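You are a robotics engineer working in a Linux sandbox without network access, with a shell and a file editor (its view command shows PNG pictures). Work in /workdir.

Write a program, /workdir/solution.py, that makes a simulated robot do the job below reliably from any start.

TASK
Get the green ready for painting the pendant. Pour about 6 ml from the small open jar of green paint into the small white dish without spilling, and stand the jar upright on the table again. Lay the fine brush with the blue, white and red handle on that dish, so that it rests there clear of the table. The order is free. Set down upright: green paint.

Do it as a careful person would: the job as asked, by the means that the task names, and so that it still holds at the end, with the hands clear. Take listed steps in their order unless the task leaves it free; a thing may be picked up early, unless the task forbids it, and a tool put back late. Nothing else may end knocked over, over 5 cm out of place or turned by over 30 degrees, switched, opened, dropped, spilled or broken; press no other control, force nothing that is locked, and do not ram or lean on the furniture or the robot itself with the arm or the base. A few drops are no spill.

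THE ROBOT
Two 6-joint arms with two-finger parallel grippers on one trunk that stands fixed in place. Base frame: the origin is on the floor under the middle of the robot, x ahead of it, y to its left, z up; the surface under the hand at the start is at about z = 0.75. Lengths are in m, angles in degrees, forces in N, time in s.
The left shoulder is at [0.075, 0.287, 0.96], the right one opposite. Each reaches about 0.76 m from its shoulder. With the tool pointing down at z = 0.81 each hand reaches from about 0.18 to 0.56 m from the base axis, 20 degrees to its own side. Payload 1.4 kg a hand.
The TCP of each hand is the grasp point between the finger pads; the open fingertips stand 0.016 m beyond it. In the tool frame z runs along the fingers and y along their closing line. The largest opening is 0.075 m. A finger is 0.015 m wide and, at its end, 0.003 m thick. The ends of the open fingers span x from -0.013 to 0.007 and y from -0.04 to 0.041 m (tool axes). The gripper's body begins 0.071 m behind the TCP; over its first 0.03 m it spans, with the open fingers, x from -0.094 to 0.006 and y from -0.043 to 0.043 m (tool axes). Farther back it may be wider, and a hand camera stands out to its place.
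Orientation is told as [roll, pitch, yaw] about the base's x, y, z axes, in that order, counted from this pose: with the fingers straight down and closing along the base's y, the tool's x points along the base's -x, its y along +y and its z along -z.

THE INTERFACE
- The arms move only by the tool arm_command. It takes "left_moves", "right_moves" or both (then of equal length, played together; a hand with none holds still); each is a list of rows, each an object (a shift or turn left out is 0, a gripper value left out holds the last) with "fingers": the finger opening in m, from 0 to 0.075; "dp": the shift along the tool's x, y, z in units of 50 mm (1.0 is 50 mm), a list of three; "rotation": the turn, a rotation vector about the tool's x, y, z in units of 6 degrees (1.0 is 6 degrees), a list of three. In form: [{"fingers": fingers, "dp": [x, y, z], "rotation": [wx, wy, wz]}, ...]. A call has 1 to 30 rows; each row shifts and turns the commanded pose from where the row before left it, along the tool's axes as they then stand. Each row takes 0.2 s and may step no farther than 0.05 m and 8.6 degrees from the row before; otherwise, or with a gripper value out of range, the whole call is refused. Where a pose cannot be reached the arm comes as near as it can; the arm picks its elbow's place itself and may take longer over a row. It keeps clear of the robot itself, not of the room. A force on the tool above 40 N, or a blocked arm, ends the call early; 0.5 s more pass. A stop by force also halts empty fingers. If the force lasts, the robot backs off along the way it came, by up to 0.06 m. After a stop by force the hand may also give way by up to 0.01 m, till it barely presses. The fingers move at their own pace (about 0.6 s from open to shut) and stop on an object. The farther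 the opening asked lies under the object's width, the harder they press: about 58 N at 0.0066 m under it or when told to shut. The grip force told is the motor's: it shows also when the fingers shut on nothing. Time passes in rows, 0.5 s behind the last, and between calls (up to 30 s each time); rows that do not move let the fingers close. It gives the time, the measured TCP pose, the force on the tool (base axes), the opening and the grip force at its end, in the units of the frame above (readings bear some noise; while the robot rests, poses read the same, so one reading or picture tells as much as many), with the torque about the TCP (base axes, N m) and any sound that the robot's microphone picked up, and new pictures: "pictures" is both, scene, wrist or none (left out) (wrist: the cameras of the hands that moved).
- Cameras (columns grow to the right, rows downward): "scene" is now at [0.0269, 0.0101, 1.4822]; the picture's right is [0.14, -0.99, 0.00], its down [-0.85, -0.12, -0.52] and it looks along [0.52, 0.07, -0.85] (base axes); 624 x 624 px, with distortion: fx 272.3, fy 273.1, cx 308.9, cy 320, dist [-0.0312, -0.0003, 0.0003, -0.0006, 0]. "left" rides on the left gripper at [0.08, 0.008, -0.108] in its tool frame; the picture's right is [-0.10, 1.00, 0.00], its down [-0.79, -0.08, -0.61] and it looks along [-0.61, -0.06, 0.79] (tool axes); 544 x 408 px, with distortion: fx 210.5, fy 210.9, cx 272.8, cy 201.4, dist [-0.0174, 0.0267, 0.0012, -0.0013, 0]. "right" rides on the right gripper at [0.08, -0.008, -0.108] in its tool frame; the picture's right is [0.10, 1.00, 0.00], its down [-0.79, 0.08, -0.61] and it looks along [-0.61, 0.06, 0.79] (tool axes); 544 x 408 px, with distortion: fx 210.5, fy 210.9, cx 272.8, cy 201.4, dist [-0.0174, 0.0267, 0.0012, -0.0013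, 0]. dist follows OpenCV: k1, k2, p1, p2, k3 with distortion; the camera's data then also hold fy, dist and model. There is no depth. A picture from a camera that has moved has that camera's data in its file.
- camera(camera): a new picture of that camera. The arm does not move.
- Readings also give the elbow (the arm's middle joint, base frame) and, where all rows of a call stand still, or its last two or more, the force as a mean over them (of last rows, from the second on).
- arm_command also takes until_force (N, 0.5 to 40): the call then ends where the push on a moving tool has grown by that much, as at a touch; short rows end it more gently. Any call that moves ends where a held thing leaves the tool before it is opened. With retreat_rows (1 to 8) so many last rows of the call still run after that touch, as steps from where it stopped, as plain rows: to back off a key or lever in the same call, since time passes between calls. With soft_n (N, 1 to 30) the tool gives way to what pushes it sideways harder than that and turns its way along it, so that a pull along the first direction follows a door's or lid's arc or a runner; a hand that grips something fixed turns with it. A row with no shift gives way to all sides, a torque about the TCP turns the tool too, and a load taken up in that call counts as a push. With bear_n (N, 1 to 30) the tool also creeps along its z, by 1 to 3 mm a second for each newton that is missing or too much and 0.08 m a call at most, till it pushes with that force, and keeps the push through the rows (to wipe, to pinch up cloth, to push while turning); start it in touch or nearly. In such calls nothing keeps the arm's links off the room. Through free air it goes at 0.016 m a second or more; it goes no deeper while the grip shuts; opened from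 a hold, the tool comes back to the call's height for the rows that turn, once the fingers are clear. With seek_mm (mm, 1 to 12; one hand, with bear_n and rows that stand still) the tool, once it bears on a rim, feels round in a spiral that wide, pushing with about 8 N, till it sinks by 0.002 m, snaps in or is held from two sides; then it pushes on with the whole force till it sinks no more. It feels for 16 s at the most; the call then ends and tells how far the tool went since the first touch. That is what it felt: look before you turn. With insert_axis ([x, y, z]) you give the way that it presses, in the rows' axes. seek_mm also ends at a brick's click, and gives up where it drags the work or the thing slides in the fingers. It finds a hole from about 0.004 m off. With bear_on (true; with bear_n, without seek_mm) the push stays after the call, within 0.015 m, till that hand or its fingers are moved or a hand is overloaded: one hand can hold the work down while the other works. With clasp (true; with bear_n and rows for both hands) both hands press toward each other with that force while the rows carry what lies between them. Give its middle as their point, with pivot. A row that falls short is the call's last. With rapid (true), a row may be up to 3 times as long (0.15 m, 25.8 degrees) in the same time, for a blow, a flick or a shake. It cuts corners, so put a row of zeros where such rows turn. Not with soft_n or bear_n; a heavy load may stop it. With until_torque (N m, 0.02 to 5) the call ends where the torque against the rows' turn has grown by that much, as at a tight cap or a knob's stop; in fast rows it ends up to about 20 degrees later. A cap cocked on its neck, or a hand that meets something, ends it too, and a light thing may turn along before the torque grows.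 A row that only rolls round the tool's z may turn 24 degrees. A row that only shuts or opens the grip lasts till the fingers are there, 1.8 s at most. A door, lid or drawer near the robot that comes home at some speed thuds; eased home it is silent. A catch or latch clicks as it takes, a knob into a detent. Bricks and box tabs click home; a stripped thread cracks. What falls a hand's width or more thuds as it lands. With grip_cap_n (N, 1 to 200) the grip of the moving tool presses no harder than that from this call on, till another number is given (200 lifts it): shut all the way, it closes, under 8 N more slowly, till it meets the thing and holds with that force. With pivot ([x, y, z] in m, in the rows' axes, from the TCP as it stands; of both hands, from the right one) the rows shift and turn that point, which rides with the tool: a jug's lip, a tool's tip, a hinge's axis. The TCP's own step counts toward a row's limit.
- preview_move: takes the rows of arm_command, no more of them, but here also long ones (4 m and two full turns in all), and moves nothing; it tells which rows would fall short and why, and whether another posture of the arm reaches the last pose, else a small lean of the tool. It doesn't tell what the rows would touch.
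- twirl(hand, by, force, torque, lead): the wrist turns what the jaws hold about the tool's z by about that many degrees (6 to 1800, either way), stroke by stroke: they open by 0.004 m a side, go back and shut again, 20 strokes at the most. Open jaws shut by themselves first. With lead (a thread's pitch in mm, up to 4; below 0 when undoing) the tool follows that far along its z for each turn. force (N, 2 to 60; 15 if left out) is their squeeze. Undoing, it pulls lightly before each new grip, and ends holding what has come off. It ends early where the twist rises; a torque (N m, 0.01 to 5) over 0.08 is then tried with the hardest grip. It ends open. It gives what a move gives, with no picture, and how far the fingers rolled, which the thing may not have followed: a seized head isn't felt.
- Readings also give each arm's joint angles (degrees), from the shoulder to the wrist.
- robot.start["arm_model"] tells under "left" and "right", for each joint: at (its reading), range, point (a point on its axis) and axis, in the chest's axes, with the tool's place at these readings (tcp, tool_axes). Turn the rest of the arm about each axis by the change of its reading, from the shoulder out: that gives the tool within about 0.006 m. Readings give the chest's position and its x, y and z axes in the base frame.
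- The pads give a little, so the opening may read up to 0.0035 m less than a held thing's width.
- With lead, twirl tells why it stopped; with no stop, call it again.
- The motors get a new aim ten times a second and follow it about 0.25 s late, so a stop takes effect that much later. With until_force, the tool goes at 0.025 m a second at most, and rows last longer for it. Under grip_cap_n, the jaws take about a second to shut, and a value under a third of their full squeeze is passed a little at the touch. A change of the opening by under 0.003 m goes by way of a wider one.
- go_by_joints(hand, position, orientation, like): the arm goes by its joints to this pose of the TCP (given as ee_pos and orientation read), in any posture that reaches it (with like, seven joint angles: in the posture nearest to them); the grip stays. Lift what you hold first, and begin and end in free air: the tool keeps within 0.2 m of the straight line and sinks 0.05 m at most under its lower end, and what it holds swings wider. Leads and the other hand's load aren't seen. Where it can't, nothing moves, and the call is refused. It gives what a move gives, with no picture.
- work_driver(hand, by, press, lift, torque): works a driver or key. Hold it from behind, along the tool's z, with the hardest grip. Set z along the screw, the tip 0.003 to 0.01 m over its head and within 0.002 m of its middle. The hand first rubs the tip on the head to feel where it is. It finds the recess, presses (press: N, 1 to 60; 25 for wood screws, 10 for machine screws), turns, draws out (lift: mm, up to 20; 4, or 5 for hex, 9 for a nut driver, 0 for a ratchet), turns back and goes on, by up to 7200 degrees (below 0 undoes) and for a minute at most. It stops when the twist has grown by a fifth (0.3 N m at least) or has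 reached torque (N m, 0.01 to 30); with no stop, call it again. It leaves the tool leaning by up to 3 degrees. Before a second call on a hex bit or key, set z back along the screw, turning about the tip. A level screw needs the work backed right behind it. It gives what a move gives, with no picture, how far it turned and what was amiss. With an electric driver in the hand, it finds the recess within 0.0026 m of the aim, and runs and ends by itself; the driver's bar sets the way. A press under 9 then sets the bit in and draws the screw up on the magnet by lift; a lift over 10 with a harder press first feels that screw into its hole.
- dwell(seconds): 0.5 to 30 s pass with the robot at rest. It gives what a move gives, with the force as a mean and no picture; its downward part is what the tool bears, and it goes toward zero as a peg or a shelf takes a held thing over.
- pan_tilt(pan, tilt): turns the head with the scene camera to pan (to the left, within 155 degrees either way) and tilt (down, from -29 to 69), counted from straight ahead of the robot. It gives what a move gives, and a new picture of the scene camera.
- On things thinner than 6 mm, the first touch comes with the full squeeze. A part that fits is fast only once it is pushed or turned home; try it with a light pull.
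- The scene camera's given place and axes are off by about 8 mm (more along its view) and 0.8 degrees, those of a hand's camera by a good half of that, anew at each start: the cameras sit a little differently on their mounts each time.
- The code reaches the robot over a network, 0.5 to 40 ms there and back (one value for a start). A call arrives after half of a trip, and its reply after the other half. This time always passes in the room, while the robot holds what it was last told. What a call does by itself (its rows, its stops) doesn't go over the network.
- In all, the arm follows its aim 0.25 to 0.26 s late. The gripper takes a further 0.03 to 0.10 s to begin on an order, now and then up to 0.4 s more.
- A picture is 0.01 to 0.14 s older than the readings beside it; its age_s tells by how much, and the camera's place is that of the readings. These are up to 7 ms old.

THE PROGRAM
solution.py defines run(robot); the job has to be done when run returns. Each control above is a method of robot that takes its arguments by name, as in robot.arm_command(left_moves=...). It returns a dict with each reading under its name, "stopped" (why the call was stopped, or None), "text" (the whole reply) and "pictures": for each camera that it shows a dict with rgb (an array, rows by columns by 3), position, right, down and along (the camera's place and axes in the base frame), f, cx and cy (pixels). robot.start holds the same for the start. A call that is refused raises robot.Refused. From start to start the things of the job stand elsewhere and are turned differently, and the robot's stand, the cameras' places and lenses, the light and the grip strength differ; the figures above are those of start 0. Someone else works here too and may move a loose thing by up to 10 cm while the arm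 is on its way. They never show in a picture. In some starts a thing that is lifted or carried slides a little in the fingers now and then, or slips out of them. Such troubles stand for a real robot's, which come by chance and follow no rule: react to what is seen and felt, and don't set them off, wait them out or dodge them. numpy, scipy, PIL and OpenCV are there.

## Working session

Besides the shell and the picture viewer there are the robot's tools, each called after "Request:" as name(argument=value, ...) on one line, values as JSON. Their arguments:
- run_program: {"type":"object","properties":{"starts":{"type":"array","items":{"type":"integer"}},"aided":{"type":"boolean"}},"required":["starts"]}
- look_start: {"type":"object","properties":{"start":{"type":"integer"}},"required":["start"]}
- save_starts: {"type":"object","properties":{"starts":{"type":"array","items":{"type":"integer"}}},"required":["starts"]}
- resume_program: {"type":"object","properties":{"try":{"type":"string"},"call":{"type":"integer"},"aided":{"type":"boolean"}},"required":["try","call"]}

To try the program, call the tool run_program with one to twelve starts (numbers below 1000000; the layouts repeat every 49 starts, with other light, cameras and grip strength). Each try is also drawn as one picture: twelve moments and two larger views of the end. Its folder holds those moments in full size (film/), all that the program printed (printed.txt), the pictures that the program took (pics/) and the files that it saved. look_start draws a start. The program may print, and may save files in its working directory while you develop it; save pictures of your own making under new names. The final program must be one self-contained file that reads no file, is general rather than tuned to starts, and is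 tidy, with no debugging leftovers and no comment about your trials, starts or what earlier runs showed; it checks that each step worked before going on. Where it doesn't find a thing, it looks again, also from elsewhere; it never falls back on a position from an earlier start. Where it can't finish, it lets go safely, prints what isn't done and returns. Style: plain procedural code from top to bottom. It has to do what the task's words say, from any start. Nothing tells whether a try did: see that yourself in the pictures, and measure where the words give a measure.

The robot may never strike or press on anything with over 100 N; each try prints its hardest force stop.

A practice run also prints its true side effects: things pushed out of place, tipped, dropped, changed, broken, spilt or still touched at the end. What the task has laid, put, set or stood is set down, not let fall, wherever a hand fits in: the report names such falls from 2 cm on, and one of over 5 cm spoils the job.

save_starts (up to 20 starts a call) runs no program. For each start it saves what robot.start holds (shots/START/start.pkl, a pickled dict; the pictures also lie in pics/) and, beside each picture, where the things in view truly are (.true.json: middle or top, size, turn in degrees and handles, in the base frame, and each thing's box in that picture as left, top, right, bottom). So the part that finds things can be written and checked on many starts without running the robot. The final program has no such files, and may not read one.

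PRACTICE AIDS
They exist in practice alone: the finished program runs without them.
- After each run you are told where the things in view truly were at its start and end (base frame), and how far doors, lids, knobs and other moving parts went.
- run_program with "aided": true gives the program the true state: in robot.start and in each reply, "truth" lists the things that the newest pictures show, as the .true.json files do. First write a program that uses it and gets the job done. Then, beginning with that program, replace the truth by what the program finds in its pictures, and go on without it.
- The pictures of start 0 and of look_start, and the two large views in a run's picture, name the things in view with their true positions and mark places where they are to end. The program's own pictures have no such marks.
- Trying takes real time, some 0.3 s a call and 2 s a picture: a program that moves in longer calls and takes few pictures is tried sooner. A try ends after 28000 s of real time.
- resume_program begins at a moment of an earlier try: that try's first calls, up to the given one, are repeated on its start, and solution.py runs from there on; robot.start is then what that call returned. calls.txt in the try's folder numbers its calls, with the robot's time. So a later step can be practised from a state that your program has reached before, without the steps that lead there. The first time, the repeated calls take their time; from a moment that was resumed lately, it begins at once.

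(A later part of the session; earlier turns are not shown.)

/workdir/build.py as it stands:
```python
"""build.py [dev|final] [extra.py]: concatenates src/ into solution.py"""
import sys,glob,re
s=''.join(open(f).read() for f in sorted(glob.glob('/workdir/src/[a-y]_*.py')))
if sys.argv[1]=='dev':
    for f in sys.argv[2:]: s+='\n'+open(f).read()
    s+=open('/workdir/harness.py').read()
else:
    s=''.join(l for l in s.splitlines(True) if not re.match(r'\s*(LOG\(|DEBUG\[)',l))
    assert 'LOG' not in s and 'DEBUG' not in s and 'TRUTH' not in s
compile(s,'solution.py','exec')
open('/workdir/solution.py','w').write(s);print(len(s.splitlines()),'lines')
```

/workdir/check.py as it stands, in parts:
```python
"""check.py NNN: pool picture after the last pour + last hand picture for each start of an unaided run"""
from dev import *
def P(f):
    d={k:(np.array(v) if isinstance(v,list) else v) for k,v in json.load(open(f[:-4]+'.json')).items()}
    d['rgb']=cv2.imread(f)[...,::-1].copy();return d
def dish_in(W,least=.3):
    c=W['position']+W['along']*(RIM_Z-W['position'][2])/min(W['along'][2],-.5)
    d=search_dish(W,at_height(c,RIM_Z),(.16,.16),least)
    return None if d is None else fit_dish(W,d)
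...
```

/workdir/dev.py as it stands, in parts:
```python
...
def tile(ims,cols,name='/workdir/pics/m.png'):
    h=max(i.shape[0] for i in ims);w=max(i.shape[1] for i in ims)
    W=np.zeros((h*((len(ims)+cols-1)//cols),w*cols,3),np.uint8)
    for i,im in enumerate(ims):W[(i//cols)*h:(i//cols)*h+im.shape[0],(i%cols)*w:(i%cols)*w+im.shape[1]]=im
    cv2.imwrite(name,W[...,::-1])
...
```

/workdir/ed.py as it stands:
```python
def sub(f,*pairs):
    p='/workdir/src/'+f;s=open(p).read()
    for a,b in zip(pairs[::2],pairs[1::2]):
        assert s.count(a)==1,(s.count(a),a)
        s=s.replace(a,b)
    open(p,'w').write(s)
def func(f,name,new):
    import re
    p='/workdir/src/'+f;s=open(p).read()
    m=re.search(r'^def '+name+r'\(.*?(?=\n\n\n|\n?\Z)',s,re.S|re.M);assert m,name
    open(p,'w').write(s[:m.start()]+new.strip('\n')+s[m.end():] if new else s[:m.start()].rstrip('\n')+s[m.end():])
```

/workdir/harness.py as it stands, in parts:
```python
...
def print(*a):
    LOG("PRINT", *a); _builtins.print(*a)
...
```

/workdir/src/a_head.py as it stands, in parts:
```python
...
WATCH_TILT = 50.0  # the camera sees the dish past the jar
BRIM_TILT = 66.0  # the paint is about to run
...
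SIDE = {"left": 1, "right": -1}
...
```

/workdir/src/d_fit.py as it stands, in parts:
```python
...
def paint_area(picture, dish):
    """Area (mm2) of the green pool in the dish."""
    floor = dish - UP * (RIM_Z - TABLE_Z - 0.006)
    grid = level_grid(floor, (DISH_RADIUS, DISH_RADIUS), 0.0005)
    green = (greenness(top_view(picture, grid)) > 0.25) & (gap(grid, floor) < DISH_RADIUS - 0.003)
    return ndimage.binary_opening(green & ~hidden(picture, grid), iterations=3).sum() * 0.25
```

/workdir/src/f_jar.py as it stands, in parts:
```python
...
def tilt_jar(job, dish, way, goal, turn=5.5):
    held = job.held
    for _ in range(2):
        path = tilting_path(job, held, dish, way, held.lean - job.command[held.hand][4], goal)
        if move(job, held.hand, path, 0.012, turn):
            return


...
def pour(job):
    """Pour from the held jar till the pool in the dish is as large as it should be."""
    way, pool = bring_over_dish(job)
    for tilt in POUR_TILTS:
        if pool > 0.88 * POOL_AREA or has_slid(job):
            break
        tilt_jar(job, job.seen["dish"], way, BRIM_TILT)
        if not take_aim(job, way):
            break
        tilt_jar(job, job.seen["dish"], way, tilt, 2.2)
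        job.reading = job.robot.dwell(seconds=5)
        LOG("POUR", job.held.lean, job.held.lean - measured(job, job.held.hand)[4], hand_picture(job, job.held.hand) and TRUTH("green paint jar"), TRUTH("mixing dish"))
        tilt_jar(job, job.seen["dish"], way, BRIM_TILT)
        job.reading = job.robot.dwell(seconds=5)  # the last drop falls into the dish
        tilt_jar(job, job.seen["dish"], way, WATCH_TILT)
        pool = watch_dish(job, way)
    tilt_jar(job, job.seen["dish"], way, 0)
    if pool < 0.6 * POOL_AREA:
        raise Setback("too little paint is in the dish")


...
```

View /workdir/pics/m.png

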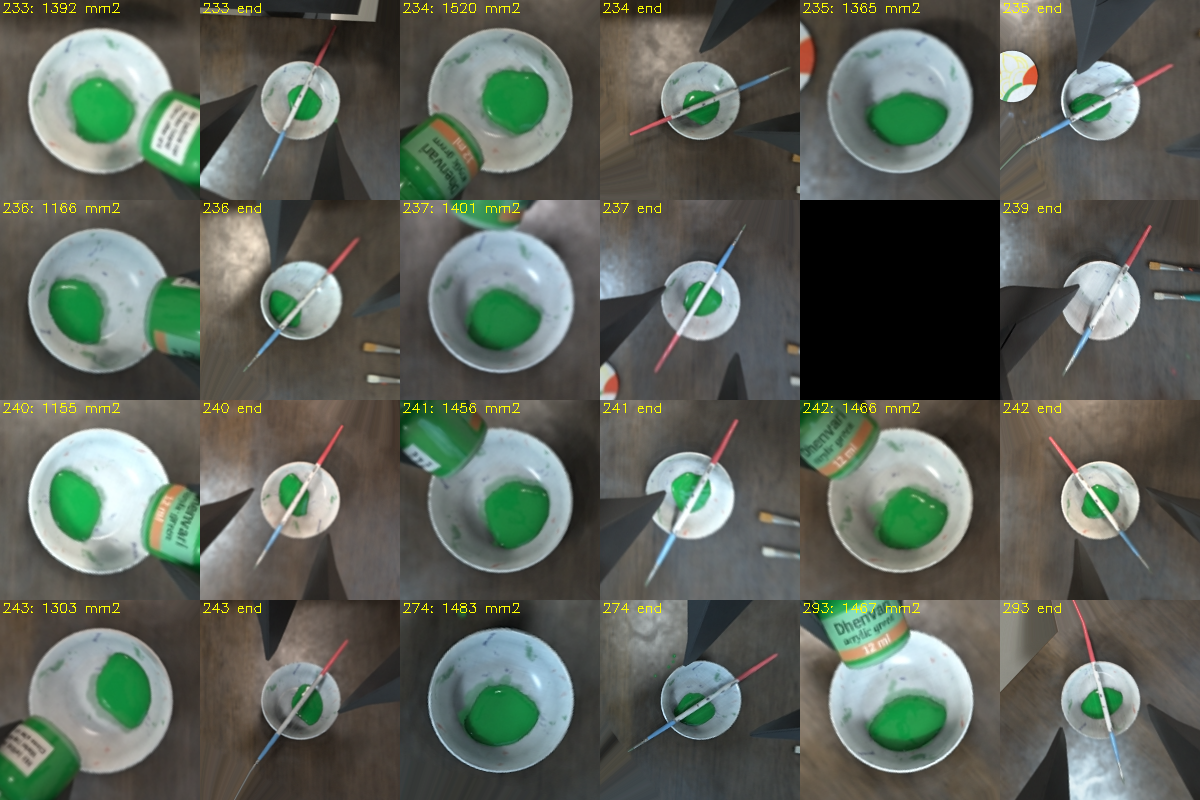

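Request:
save_starts(starts=[1000,1001,1002,1003,1004,1005,1006,1007,1008,1009,1010,1011,1012,1013,1014,1015,1016,1017,1018,1019])

```text
shots/1000: start.pkl, pics/000_scene.true.json, pics/000_right.true.json, pics/000_left.true.json
shots/1001: start.pkl, pics/000_scene.true.json, pics/000_right.true.json, pics/000_left.true.json
shots/1002: start.pkl, pics/000_scene.true.json, pics/000_right.true.json, pics/000_left.true.json
shots/1003: start.pkl, pics/000_scene.true.json, pics/000_right.true.json, pics/000_left.true.json
shots/1004: start.pkl, pics/000_scene.true.json, pics/000_right.true.json, pics/000_left.true.json
shots/1005: start.pkl, pics/000_scene.true.json, pics/000_right.true.json, pics/000_left.true.json
shots/1006: start.pkl, pics/000_scene.true.json, pics/000_right.true.json, pics/000_left.true.json
shots/1007: start.pkl, pics/000_scene.true.json, pics/000_right.true.json, pics/000_left.true.json
shots/1008: start.pkl, pics/000_scene.true.json, pics/000_right.true.json, pics/000_left.true.json
shots/1009: start.pkl, pics/000_scene.true.json, pics/000_right.true.json, pics/000_left.true.json
shots/1010: start.pkl, pics/000_scene.true.json, pics/000_right.true.json, pics/000_left.true.json
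shots/1011: start.pkl, pics/000_scene.true.json, pics/000_right.true.json, pics/000_left.true.json
shots/1012: start.pkl, pics/000_scene.true.json, pics/000_right.true.json, pics/000_left.true.json
shots/1013: start.pkl, pics/000_scene.true.json, pics/000_right.true.json, pics/000_left.true.json
shots/1014: start.pkl, pics/000_scene.true.json, pics/000_right.true.json, pics/000_left.true.json
shots/1015: start.pkl, pics/000_scene.true.json, pics/000_right.true.json, pics/000_left.true.json
shots/1016: start.pkl, pics/000_scene.true.json, pics/000_right.true.json, pics/000_left.true.json
shots/1017: start.pkl, pics/000_scene.true.json, pics/000_right.true.json, pics/000_left.true.json
shots/1018: start.pkl, pics/000_scene.true.json, pics/000_right.true.json, pics/000_left.true.json
shots/1019: start.pkl, pics/000_scene.true.json, pics/000_right.true.json, pics/000_left.true.json
```

```bash
cd /workdir; python - <<'E'
from dev import *
src=open('check.py').read().split('ims=[]')[0];exec(src)
ims=[]
for r,key,a,b in (('236','087_left',0,3),('240','075_left',0,3),('274','096_right',-2,1)):
    fs=[f for f in sorted(glob.glob(f'runs/053_start{r}/pics/*{key[4:]}.png'))];i=[k for k,f in enumerate(fs) if key in f][0]
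    for f in fs[i+a:i+b]:
        W=P(f);x=dish_in(W);t=f[5:]+(' %.0f q%.2f z%.3f'%(paint_area(W,x[0]),x[1],x[0][2]) if x else '');print(t)
        im=W['rgb'];cv2.putText(im,t,(2,12),0,0.45,(255,255,0));ims.append(im)
tile(ims,3)
print(sorted((round(cv2.imread(f).std(),1),f) for f in glob.glob('shots/10??/pics/*.png'))[:3])
E
```

```text
053_start236/pics/087_left.png 1166 q0.72 z0.781
053_start236/pics/090_left.png 1820 q0.58 z0.780
053_start236/pics/101_left.png 1402 q0.73 z0.781
053_start240/pics/075_left.png 1155 q0.79 z0.782
053_start240/pics/078_left.png 1220 q0.56 z0.783
053_start240/pics/089_left.png 1440 q0.79 z0.782
053_start274/pics/081_right.png 0 q0.67 z0.777
053_start274/pics/085_right.png
053_start274/pics/096_right.png 1483 q0.86 z0.778
[(np.float64(33.2), 'shots/1007/pics/000_right.png'), (np.float64(35.6), 'shots/1015/pics/000_scene.png'), (np.float64(36.8), 'shots/1003/pics/000_left.png')]
```

View /workdir/pics/m.png

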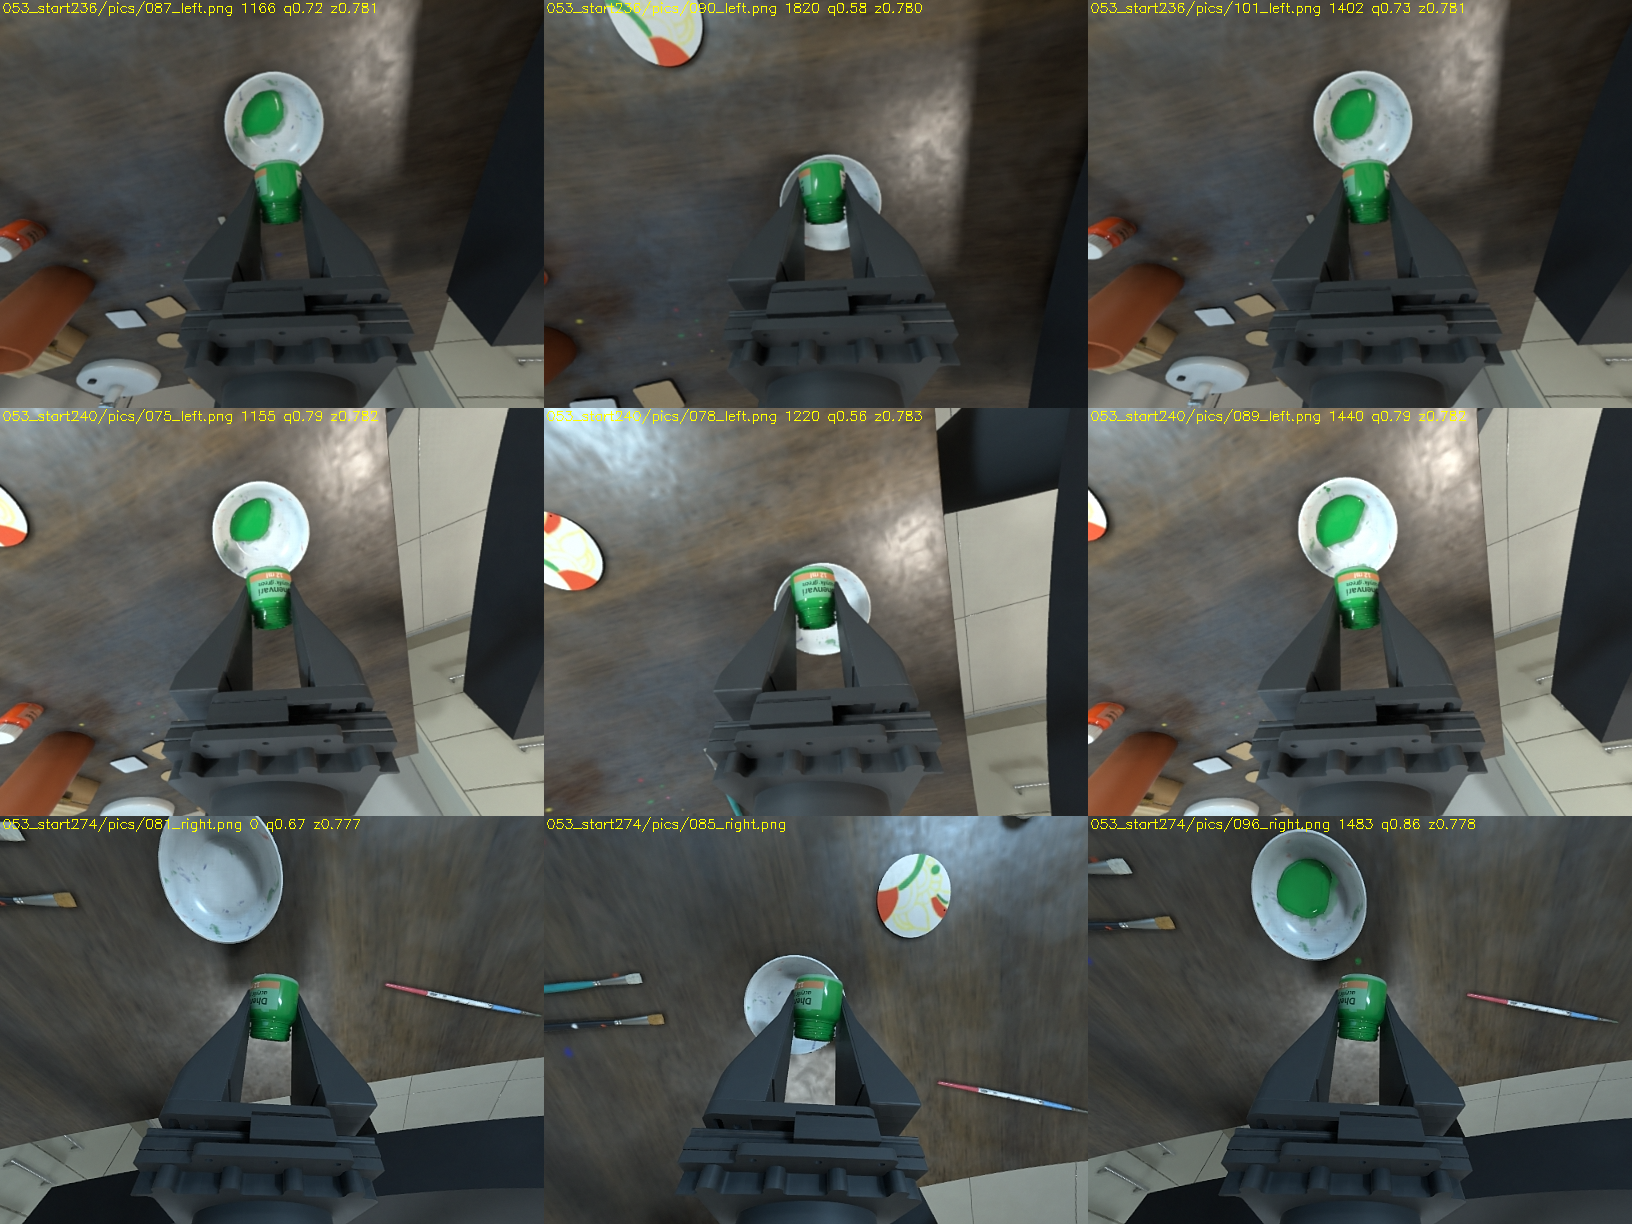

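```bash
cd /workdir; cat > e1.py <<'E'
from ed import *
sub('f_jar.py','''        tilt_jar(job, job.seen["dish"], way, BRIM_TILT)
        job.reading = job.robot.dwell(seconds=5)  # the last drop falls into the dish
        tilt_jar(job, job.seen["dish"], way, WATCH_TILT)
''','''        tilt_jar(job, job.seen["dish"], way, WATCH_TILT)
        job.reading = job.robot.dwell(seconds=3)
''')
E
python e1.py; cat > exp/blind.py <<'E'
_hp = hand_picture
def hand_picture(job, hand):
    p = _hp(job, hand); st = job.robot.start
    if all(st["pictures"][h]["rgb"].std() > 5 for h in SIDE) and hand == ("left", "right")[int(st["pictures"]["scene"]["rgb"].sum()) % 2]:
        p["rgb"] = p["rgb"] * 0
    return p
E
python build.py dev exp/blind.py
```

```text
1264 lines
```

Request:
run_program(starts=[239,221,223,226,230,231,233,243], aided=true)

```text
start 239: the program ran to its end; ended at 106 s after 271 calls; force stops 0; side effects: none; picture: runs/055_start239/film.png
truly, at the start (base frame, m): green paint jar middle [0.632, -0.057, 0.768], turned 84.0 degrees; mixing dish middle [0.465, 0.178, 0.763], turned 116.0 degrees; work table top [0.715, 0.0, 0.75], turned -90.0 degrees; fine paint brush middle [0.309, -0.161, 0.753], turned -63.0 degrees; sponge middle [0.48, -0.5, 0.766]; wooden liner brush middle [0.465, -0.345, 0.753], turned 103.0 degrees; cotton bud middle [0.535, -0.36, 0.752], turned 70.0 degrees; flat paint brush middle [0.455, 0.335, 0.754], turned -98.0 degrees; cotton bud middle [0.558, -0.385, 0.752], turned 81.0 degrees; resin brush middle [0.488, 0.335, 0.753], turned -94.0 degrees; necklace middle [0.572, -0.462, 0.752], turned -90.0 degrees; blue paint jar lid middle [0.575, -0.275, 0.785], turned -80.0 degrees; blue paint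 jar middle [0.575, -0.275, 0.768], turned -80.0 degrees; half-painted pendant middle [0.5, -0.001, 0.751], turned -90.0 degrees; water glass middle [0.65, -0.365, 0.787], turned -90.0 degrees
truly, at the end (base frame, m): green paint jar middle [0.632, -0.057, 0.768], turned 84.0 degrees; mixing dish middle [0.465, 0.175, 0.763], turned 126.0 degrees; work table top [0.715, 0.0, 0.75], turned -90.0 degrees; fine paint brush middle [0.462, 0.175, 0.778], turned -33.0 degrees; sponge middle [0.48, -0.5, 0.766]; flat paint brush middle [0.455, 0.335, 0.754], turned -98.0 degrees; yellow pendant middle [0.53, 0.56, 0.805], turned -90.0 degrees; banding wheel middle [0.53, 0.56, 0.798], turned to -0.0 degrees (shut 0.0, open 360.0); wooden liner brush middle [0.465, -0.345, 0.753], turned 103.0 degrees; resin brush middle [0.488, 0.335, 0.753], turned -94.0 degrees; pencil middle [0.43, 0.62, 0.754], turned -86.0 degrees; banding wheel base middle [0.53, 0.56, 0.768], turned -90.0 degrees; cotton bud middle [0.535, -0.36, 0.752], turned 70.0 degrees; cotton bud middle [0.558, -0.385, 0.752], turned 81.0 degrees; necklace middle [0.572, -0.462, 0.752], turned -90.0 degrees; blue paint jar lid middle [0.575, -0.275, 0.785], turned -80.0 degrees
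truly, parts that move: banding wheel turns from 0 (shut) to 360 (open) degrees: -0 at the start, -0 to -0 on the way, -0 at the end
The left hand is left out: its camera shows nothing
Setback: no arm can pour where the dish stands
Setback: no arm can pour where the dish stands
Setback: no arm can pour where the dish stands
Setback: no arm can pour where the dish stands
Setback: no arm can pour where the dish stands
Setback: no arm can pour where the dish stands
Setback: no arm can pour where the dish stands
Not done: pouring the paint

start 221: the program ran to its end; ended at 177 s after 172 calls; force stops 0; side effects: none; picture: runs/055_start221/film.png
truly, at the start (base frame, m): green paint jar middle [0.573, -0.053, 0.768], turned 20.0 degrees; mixing dish middle [0.298, 0.081, 0.763], turned -161.0 degrees; work table top [0.665, -0.05, 0.75], turned -90.0 degrees; fine paint brush middle [0.246, -0.219, 0.753], turned 37.0 degrees; flat paint brush middle [0.405, 0.285, 0.754], turned -98.0 degrees; resin brush middle [0.438, 0.285, 0.753], turned -94.0 degrees; half-painted pendant middle [0.45, -0.051, 0.751], turned -90.0 degrees; green paint jar lid middle [0.502, -0.147, 0.755], turned -90.0 degrees; blue paint jar lid middle [0.525, -0.325, 0.785], turned -80.0 degrees; yellow paint jar lid middle [0.655, 0.078, 0.785], turned -68.0 degrees; wooden liner brush middle [0.415, -0.395, 0.753], turned 103.0 degrees; orange paint jar lid middle [0.664, 0.153, 0.785], turned -124.0 degrees; blue paint jar middle [0.525, -0.325, 0.768], turned -80.0 degrees; yellow paint jar middle [0.655, 0.078, 0.768], turned -68.0 degrees; orange paint jar middle [0.664, 0.153, 0.768], turned -124.0 degrees
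truly, at the end (base frame, m): green paint jar middle [0.575, -0.046, 0.768], turned 21.0 degrees; mixing dish middle [0.298, 0.081, 0.763], turned -161.0 degrees; work table top [0.665, -0.05, 0.75], turned -90.0 degrees; fine paint brush middle [0.301, 0.083, 0.778], turned -34.0 degrees; yellow pendant middle [0.48, 0.51, 0.805], turned -90.0 degrees; banding wheel middle [0.48, 0.51, 0.798], turned to -0.0 degrees (shut 0.0, open 360.0); wooden liner brush middle [0.415, -0.395, 0.753], turned 103.0 degrees; sponge middle [0.43, -0.55, 0.766]; pencil middle [0.38, 0.57, 0.754], turned -86.0 degrees; banding wheel base middle [0.48, 0.51, 0.768], turned -90.0 degrees; cotton bud middle [0.485, -0.41, 0.752], turned 70.0 degrees; cotton bud middle [0.508, -0.435, 0.752], turned 81.0 degrees; flat paint brush middle [0.405, 0.285, 0.754], turned -98.0 degrees; blue paint jar lid middle [0.525, -0.325, 0.785], turned -80.0 degrees; resin brush middle [0.438, 0.285, 0.753], turned -94.0 degrees; necklace middle [0.522, -0.512, 0.752], turned -90.0 degrees
truly, parts that move: banding wheel turns from 0 (shut) to 360 (open) degrees: -0 at the start, -0 to -0 on the way, -0 at the end
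The left hand is left out: its camera shows nothing

start 223: the program ran to its end; ended at 99 s after 241 calls; force stops 0; side effects: none; picture: runs/055_start223/film.png
truly, at the start (base frame, m): green paint jar middle [0.64, -0.035, 0.768], turned -36.0 degrees; mixing dish middle [0.253, 0.115, 0.763], turned 134.0 degrees; work table top [0.715, 0.05, 0.75], turned -90.0 degrees; fine paint brush middle [0.252, -0.117, 0.753], turned 42.0 degrees; wooden liner brush middle [0.465, -0.295, 0.753], turned 103.0 degrees; green paint jar lid middle [0.552, -0.047, 0.755], turned -90.0 degrees; half-painted pendant middle [0.5, 0.049, 0.751], turned -90.0 degrees; blue paint jar lid middle [0.575, -0.225, 0.785], turned -80.0 degrees; blue paint jar middle [0.575, -0.225, 0.768], turned -80.0 degrees; cotton bud middle [0.535, -0.31, 0.752], turned 70.0 degrees; cotton bud middle [0.558, -0.335, 0.752], turned 81.0 degrees; red and white earring middle [0.647, -0.124, 0.751], turned 122.0 degrees; sponge middle [0.48, -0.45, 0.766]; flat paint brush middle [0.455, 0.385, 0.754], turned -98.0 degrees; water glass middle [0.65, -0.315, 0.787], turned -90.0 degrees; red and green earring middle [0.688, -0.176, 0.751], turned -70.0 degrees
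truly, at the end (base frame, m): green paint jar middle [0.64, -0.035, 0.768], turned -36.0 degrees; mixing dish middle [0.253, 0.115, 0.763], turned 134.0 degrees; work table top [0.715, 0.05, 0.75], turned -90.0 degrees; fine paint brush middle [0.251, 0.118, 0.778], turned -21.0 degrees; sponge middle [0.48, -0.45, 0.766]; flat paint brush middle [0.455, 0.385, 0.754], turned -98.0 degrees; resin brush middle [0.488, 0.385, 0.753], turned -94.0 degrees; wooden liner brush middle [0.465, -0.295, 0.753], turned 103.0 degrees; yellow pendant middle [0.53, 0.61, 0.805], turned -90.0 degrees; banding wheel middle [0.53, 0.61, 0.798], turned to -0.0 degrees (shut 0.0, open 360.0); cotton bud middle [0.535, -0.31, 0.752], turned 70.0 degrees; necklace middle [0.572, -0.412, 0.752], turned -90.0 degrees; cotton bud middle [0.558, -0.335, 0.752], turned 81.0 degrees; banding wheel base middle [0.53, 0.61, 0.768], turned -90.0 degrees; pencil middle [0.43, 0.67, 0.754], turned -86.0 degrees; blue paint jar lid middle [0.575, -0.225, 0.785], turned -80.0 degrees
truly, parts that move: banding wheel turns from 0 (shut) to 360 (open) degrees: -0 at the start, -0 to -0 on the way, -0 at the end
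The left hand is left out: its camera shows nothing
Setback: no arm can pour where the dish stands
Setback: no arm can pour where the dish stands
Setback: no arm can pour where the dish stands
Setback: no arm can pour where the dish stands
Setback: no arm can pour where the dish stands
Setback: no arm can pour where the dish stands
Setback: no arm can pour where the dish stands
Not done: pouring the paint

start 226: the program ran to its end; ended at 190 s after 179 calls; force stops 0; side effects: none; picture: runs/055_start226/film.png
truly, at the start (base frame, m): green paint jar middle [0.667, -0.113, 0.768], turned -101.0 degrees; mixing dish middle [0.462, -0.022, 0.763], turned 163.0 degrees; work table top [0.765, 0.0, 0.75], turned -90.0 degrees; fine paint brush middle [0.293, -0.089, 0.753], turned -36.0 degrees; wooden liner brush middle [0.515, -0.345, 0.753], turned 103.0 degrees; half-painted pendant middle [0.55, -0.002, 0.751], turned -90.0 degrees; green paint jar lid middle [0.602, -0.097, 0.755], turned -90.0 degrees; blue paint jar lid middle [0.625, -0.275, 0.785], turned -80.0 degrees; blue paint jar middle [0.625, -0.275, 0.768], turned -80.0 degrees; flat paint brush middle [0.505, 0.335, 0.754], turned -98.0 degrees; resin brush middle [0.538, 0.335, 0.753], turned -94.0 degrees
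truly, at the end (base frame, m): green paint jar middle [0.671, -0.108, 0.768], turned -100.0 degrees; mixing dish middle [0.462, -0.022, 0.763], turned 164.0 degrees; work table top [0.765, 0.0, 0.75], turned -90.0 degrees; fine paint brush middle [0.473, -0.027, 0.778], turned -54.0 degrees; sponge middle [0.53, -0.5, 0.766]; wooden liner brush middle [0.515, -0.345, 0.753], turned 103.0 degrees; flat paint brush middle [0.505, 0.335, 0.754], turned -98.0 degrees; yellow pendant middle [0.58, 0.56, 0.805], turned -90.0 degrees; resin brush middle [0.538, 0.335, 0.753], turned -94.0 degrees; banding wheel middle [0.58, 0.56, 0.798], turned to -0.0 degrees (shut 0.0, open 360.0); pencil middle [0.48, 0.62, 0.754], turned -86.0 degrees; cotton bud middle [0.585, -0.36, 0.752], turned 70.0 degrees; cotton bud middle [0.608, -0.385, 0.752], turned 81.0 degrees; banding wheel base middle [0.58, 0.56, 0.768], turned -90.0 degrees; necklace middle [0.622, -0.462, 0.752], turned -90.0 degrees; blue paint jar lid middle [0.625, -0.275, 0.785], turned -80.0 degrees
truly, parts that move: banding wheel turns from 0 (shut) to 360 (open) degrees: -0 at the start, -0 to -0 on the way, -0 at the end
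The left hand is left out: its camera shows nothing
Setback: the brush is not where it was expected

start 230: the program ran to its end; ended at 177 s after 163 calls; force stops 0; side effects: none; picture: runs/055_start230/film.png
truly, at the start (base frame, m): green paint jar middle [0.574, -0.035, 0.768], turned 45.0 degrees; mixing dish middle [0.361, 0.124, 0.763], turned 131.0 degrees; work table top [0.715, 0.0, 0.75], turned -90.0 degrees; fine paint brush middle [0.319, -0.222, 0.753], turned -112.0 degrees; flat paint brush middle [0.455, 0.335, 0.754], turned -98.0 degrees; half-painted pendant middle [0.5, -0.001, 0.751], turned -90.0 degrees; resin brush middle [0.488, 0.335, 0.753], turned -94.0 degrees; green paint jar lid middle [0.552, -0.097, 0.755], turned -90.0 degrees; wooden liner brush middle [0.465, -0.345, 0.753], turned 103.0 degrees; blue paint jar lid middle [0.575, -0.275, 0.785], turned -80.0 degrees; blue paint jar middle [0.575, -0.275, 0.768], turned -80.0 degrees
truly, at the end (base frame, m): green paint jar middle [0.575, -0.028, 0.768], turned 46.0 degrees; mixing dish middle [0.36, 0.124, 0.763], turned 128.0 degrees; work table top [0.715, 0.0, 0.75], turned -90.0 degrees; fine paint brush middle [0.368, 0.116, 0.778], turned -45.0 degrees; sponge middle [0.48, -0.5, 0.766]; flat paint brush middle [0.455, 0.335, 0.754], turned -98.0 degrees; yellow pendant middle [0.53, 0.56, 0.805], turned -90.0 degrees; wooden liner brush middle [0.465, -0.345, 0.753], turned 103.0 degrees; banding wheel middle [0.53, 0.56, 0.798], turned to -0.0 degrees (shut 0.0, open 360.0); resin brush middle [0.488, 0.335, 0.753], turned -94.0 degrees; pencil middle [0.43, 0.62, 0.754], turned -86.0 degrees; cotton bud middle [0.535, -0.36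, 0.752], turned 70.0 degrees; banding wheel base middle [0.53, 0.56, 0.768], turned -90.0 degrees; cotton bud middle [0.558, -0.385, 0.752], turned 81.0 degrees; necklace middle [0.572, -0.462, 0.752], turned -90.0 degrees; blue paint jar lid middle [0.575, -0.275, 0.785], turned -80.0 degrees
truly, parts that move: banding wheel turns from 0 (shut) to 360 (open) degrees: -0 at the start, -0 to -0 on the way, -0 at the end
The left hand is left out: its camera shows nothing

start 231: the program ran to its end; ended at 175 s after 151 calls; force stops 0; side effects: none; picture: runs/055_start231/film.png
truly, at the start (base frame, m): green paint jar middle [0.547, -0.083, 0.768], turned 78.0 degrees; mixing dish middle [0.41, 0.106, 0.763], turned -169.0 degrees; work table top [0.815, 0.0, 0.75], turned -90.0 degrees; fine paint brush middle [0.313, -0.084, 0.753], turned -67.0 degrees; sponge middle [0.58, -0.5, 0.766]; wooden liner brush middle [0.565, -0.345, 0.753], turned 103.0 degrees; cotton bud middle [0.635, -0.36, 0.752], turned 70.0 degrees
truly, at the end (base frame, m): green paint jar middle [0.554, -0.085, 0.768], turned 78.0 degrees; mixing dish middle [0.41, 0.106, 0.763], turned -169.0 degrees; work table top [0.815, 0.0, 0.75], turned -90.0 degrees; fine paint brush middle [0.404, 0.109, 0.778], turned -34.0 degrees; flat paint brush middle [0.555, 0.335, 0.754], turned -98.0 degrees; sponge middle [0.58, -0.5, 0.766]; wooden liner brush middle [0.565, -0.345, 0.753], turned 103.0 degrees; resin brush middle [0.588, 0.335, 0.753], turned -94.0 degrees; pencil middle [0.53, 0.62, 0.754], turned -86.0 degrees; yellow pendant middle [0.63, 0.56, 0.805], turned -90.0 degrees; banding wheel middle [0.63, 0.56, 0.798], turned to -0.0 degrees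 (shut 0.0, open 360.0); banding wheel base middle [0.63, 0.56, 0.768], turned -90.0 degrees; cotton bud middle [0.635, -0.36, 0.752], turned 70.0 degrees; cotton bud middle [0.658, -0.385, 0.752], turned 81.0 degrees; necklace middle [0.672, -0.462, 0.752], turned -90.0 degrees; blue paint jar lid middle [0.675, -0.275, 0.785], turned -80.0 degrees
truly, parts that move: banding wheel turns from 0 (shut) to 360 (open) degrees: -0 at the start, -0 to -0 on the way, -0 at the end
The right hand is left out: its camera shows nothing

start 233: the program ran to its end; ended at 177 s after 175 calls; force stops 0; side effects: none; picture: runs/055_start233/film.png
truly, at the start (base frame, m): green paint jar middle [0.553, 0.028, 0.768], turned 98.0 degrees; mixing dish middle [0.257, 0.117, 0.763], turned 175.0 degrees; work table top [0.715, 0.0, 0.75], turned -90.0 degrees; fine paint brush middle [0.24, -0.191, 0.753], turned 46.0 degrees; flat paint brush middle [0.455, 0.335, 0.754], turned -98.0 degrees; resin brush middle [0.488, 0.335, 0.753], turned -94.0 degrees; half-painted pendant middle [0.5, -0.001, 0.751], turned -90.0 degrees; green paint jar lid middle [0.552, -0.097, 0.755], turned -90.0 degrees; wooden liner brush middle [0.465, -0.345, 0.753], turned 103.0 degrees; blue paint jar lid middle [0.575, -0.275, 0.785], turned -80.0 degrees; blue paint jar middle [0.575, -0.275, 0.768], turned -80.0 degrees
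truly, at the end (base frame, m): green paint jar middle [0.561, 0.025, 0.768], turned 97.0 degrees; mixing dish middle [0.257, 0.117, 0.763], turned 175.0 degrees; work table top [0.715, 0.0, 0.75], turned -90.0 degrees; fine paint brush middle [0.26, 0.115, 0.778], turned 47.0 degrees; sponge middle [0.48, -0.5, 0.766]; flat paint brush middle [0.455, 0.335, 0.754], turned -98.0 degrees; wooden liner brush middle [0.465, -0.345, 0.753], turned 103.0 degrees; yellow pendant middle [0.53, 0.56, 0.805], turned -90.0 degrees; banding wheel middle [0.53, 0.56, 0.798], turned to -0.0 degrees (shut 0.0, open 360.0); resin brush middle [0.488, 0.335, 0.753], turned -94.0 degrees; pencil middle [0.43, 0.62, 0.754], turned -86.0 degrees; cotton bud middle [0.535, -0.36, 0.752], turned 70.0 degrees; banding wheel base middle [0.53, 0.56, 0.768], turned -90.0 degrees; cotton bud middle [0.558, -0.385, 0.752], turned 81.0 degrees; necklace middle [0.572, -0.462, 0.752], turned -90.0 degrees; blue paint jar lid middle [0.575, -0.275, 0.785], turned -80.0 degrees
truly, parts that move: banding wheel turns from 0 (shut) to 360 (open) degrees: -0 at the start, -0 to -0 on the way, -0 at the end; hair dryer switch slides from 0 (shut) to 24 (open) mm: -0 at the start, -0 to -0 on the way, -0 at the end
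The right hand is left out: its camera shows nothing

start 243: the program ran to its end; ended at 247 s after 440 calls; force stops 0; side effects: none; picture: runs/055_start243/film.png
truly, at the start (base frame, m): green paint jar middle [0.672, -0.046, 0.768], turned 138.0 degrees; mixing dish middle [0.348, 0.095, 0.763], turned 150.0 degrees; work table top [0.715, 0.0, 0.75], turned -90.0 degrees; fine paint brush middle [0.403, -0.162, 0.753], turned -126.0 degrees; half-painted pendant middle [0.5, -0.001, 0.751], turned -90.0 degrees; flat paint brush middle [0.455, 0.335, 0.754], turned -98.0 degrees; green paint jar lid middle [0.552, -0.097, 0.755], turned -90.0 degrees; wooden liner brush middle [0.465, -0.345, 0.753], turned 103.0 degrees; resin brush middle [0.488, 0.335, 0.753], turned -94.0 degrees; blue paint jar lid middle [0.575, -0.275, 0.785], turned -80.0 degrees; blue paint jar middle [0.575, -0.275, 0.768], turned -80.0 degrees; cotton bud middle [0.535, -0.36, 0.752], turned 70.0 degrees; red and white earring middle [0.647, -0.174, 0.751], turned 122.0 degrees; cotton bud middle [0.558, -0.385, 0.752], turned 81.0 degrees; yellow paint jar lid middle [0.705, 0.128, 0.785], turned -68.0 degrees
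truly, at the end (base frame, m): green paint jar middle [0.608, 0.027, 0.768], turned 155.0 degrees; mixing dish middle [0.348, 0.095, 0.763], turned 150.0 degrees; work table top [0.715, 0.0, 0.75], turned -90.0 degrees; fine paint brush middle [0.342, 0.092, 0.778], turned -126.0 degrees; sponge middle [0.48, -0.5, 0.766]; flat paint brush middle [0.455, 0.335, 0.754], turned -98.0 degrees; wooden liner brush middle [0.465, -0.345, 0.753], turned 103.0 degrees; yellow pendant middle [0.53, 0.56, 0.805], turned -90.0 degrees; banding wheel middle [0.53, 0.56, 0.798], turned to -0.0 degrees (shut 0.0, open 360.0); resin brush middle [0.488, 0.335, 0.753], turned -94.0 degrees; pencil middle [0.43, 0.62, 0.754], turned -86.0 degrees; cotton bud middle [0.535, -0.36, 0.752], turned 70.0 degrees; banding wheel base middle [0.53, 0.56, 0.768], turned -90.0 degrees; cotton bud middle [0.558, -0.385, 0.752], turned 81.0 degrees; necklace middle [0.572, -0.462, 0.752], turned -90.0 degrees; blue paint jar lid middle [0.575, -0.275, 0.785], turned -80.0 degrees
truly, parts that move: banding wheel turns from 0 (shut) to 360 (open) degrees: -0 at the start, -0 to -0 on the way, -0 at the end
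The right hand is left out: its camera shows nothing
Setback: the brush is not where it was expected
```

```bash
cd /workdir && python build.py final && wc solution.py && awk 'length>120' solution.py | wc -l && python -m pyflakes solution.py; python -c "import ast;ast.parse(open('solution.py').read())"; grep -n "blind\|truth\|open(\|DEV\|debug" solution.py; ls old; diff old/final5.py solution.py
```

```text
1184 lines
 1184  6962 54348 solution.py
0
final1.py
final2.py
final3.py
final4.py
final5.py
src0
src1
src2
src3
src4
src5
src6
src7
568,569c568,569
< def calibrate_camera(job, hand):
<     """Find where a hand's camera sits on its mount, from the open fingers in its picture."""
---
> def check_camera(job, hand):
>     """See that a hand's camera works, and find where it sits on its mount from the open fingers in its picture."""
571a572,575
>     if picture["rgb"].std() < 5:
>         print(f"The {hand} hand is left out: its camera shows nothing")
>         return
>     job.hands.append(hand)
587c591
<     for (x, y, height, lean), hand in product(((0.32, 0.14, 0.2, -15), (0.42, 0.08, 0.25, 20)), reversed(SIDE)):
---
>     for (x, y, height, lean), hand in product(((0.32, 0.14, 0.2, -15), (0.42, 0.08, 0.25, 20)), job.hands[::-1]):
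940,941d943
<         tilt_jar(job, job.seen["dish"], way, BRIM_TILT)
<         job.reading = job.robot.dwell(seconds=5)  # the last drop falls into the dish
942a945
>         job.reading = job.robot.dwell(seconds=3)
953c956
<     hands = sorted(SIDE, key=lambda hand: gap(dish, shoulder(job, hand)))
---
>     hands = sorted(job.hands, key=lambda hand: gap(dish, shoulder(job, hand)))
961c964
<     for hand in dict.fromkeys([*pourers, *SIDE]):
---
>     for hand in dict.fromkeys([*pourers, *job.hands]):
1062c1065
<     hand, (yaw, lean, tip) = choose_brush_grip(job, list(SIDE), BRUSH_MARGINS, middle, along)
---
>     hand, (yaw, lean, tip) = choose_brush_grip(job, job.hands, BRUSH_MARGINS, middle, along)
1170,1171c1173,1175
<     job = SimpleNamespace(robot=robot, reading=robot.start, command={}, camera_shift={}, held=None, seen={}, home=None,
<                           grid=level_grid(WORK_MIDDLE, WORK_HALF, MAP_CELL), room=None, missed=set(), attempt=0)
---
>     job = SimpleNamespace(robot=robot, reading=robot.start, hands=[], command={}, camera_shift={}, held=None,
>                           seen={}, home=None, grid=level_grid(WORK_MIDDLE, WORK_HALF, MAP_CELL), room=None,
>                           missed=set(), attempt=0)
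1176c1180
<         calibrate_camera(job, hand)
---
>         check_camera(job, hand)
python3.13: No module named pyflakes
```

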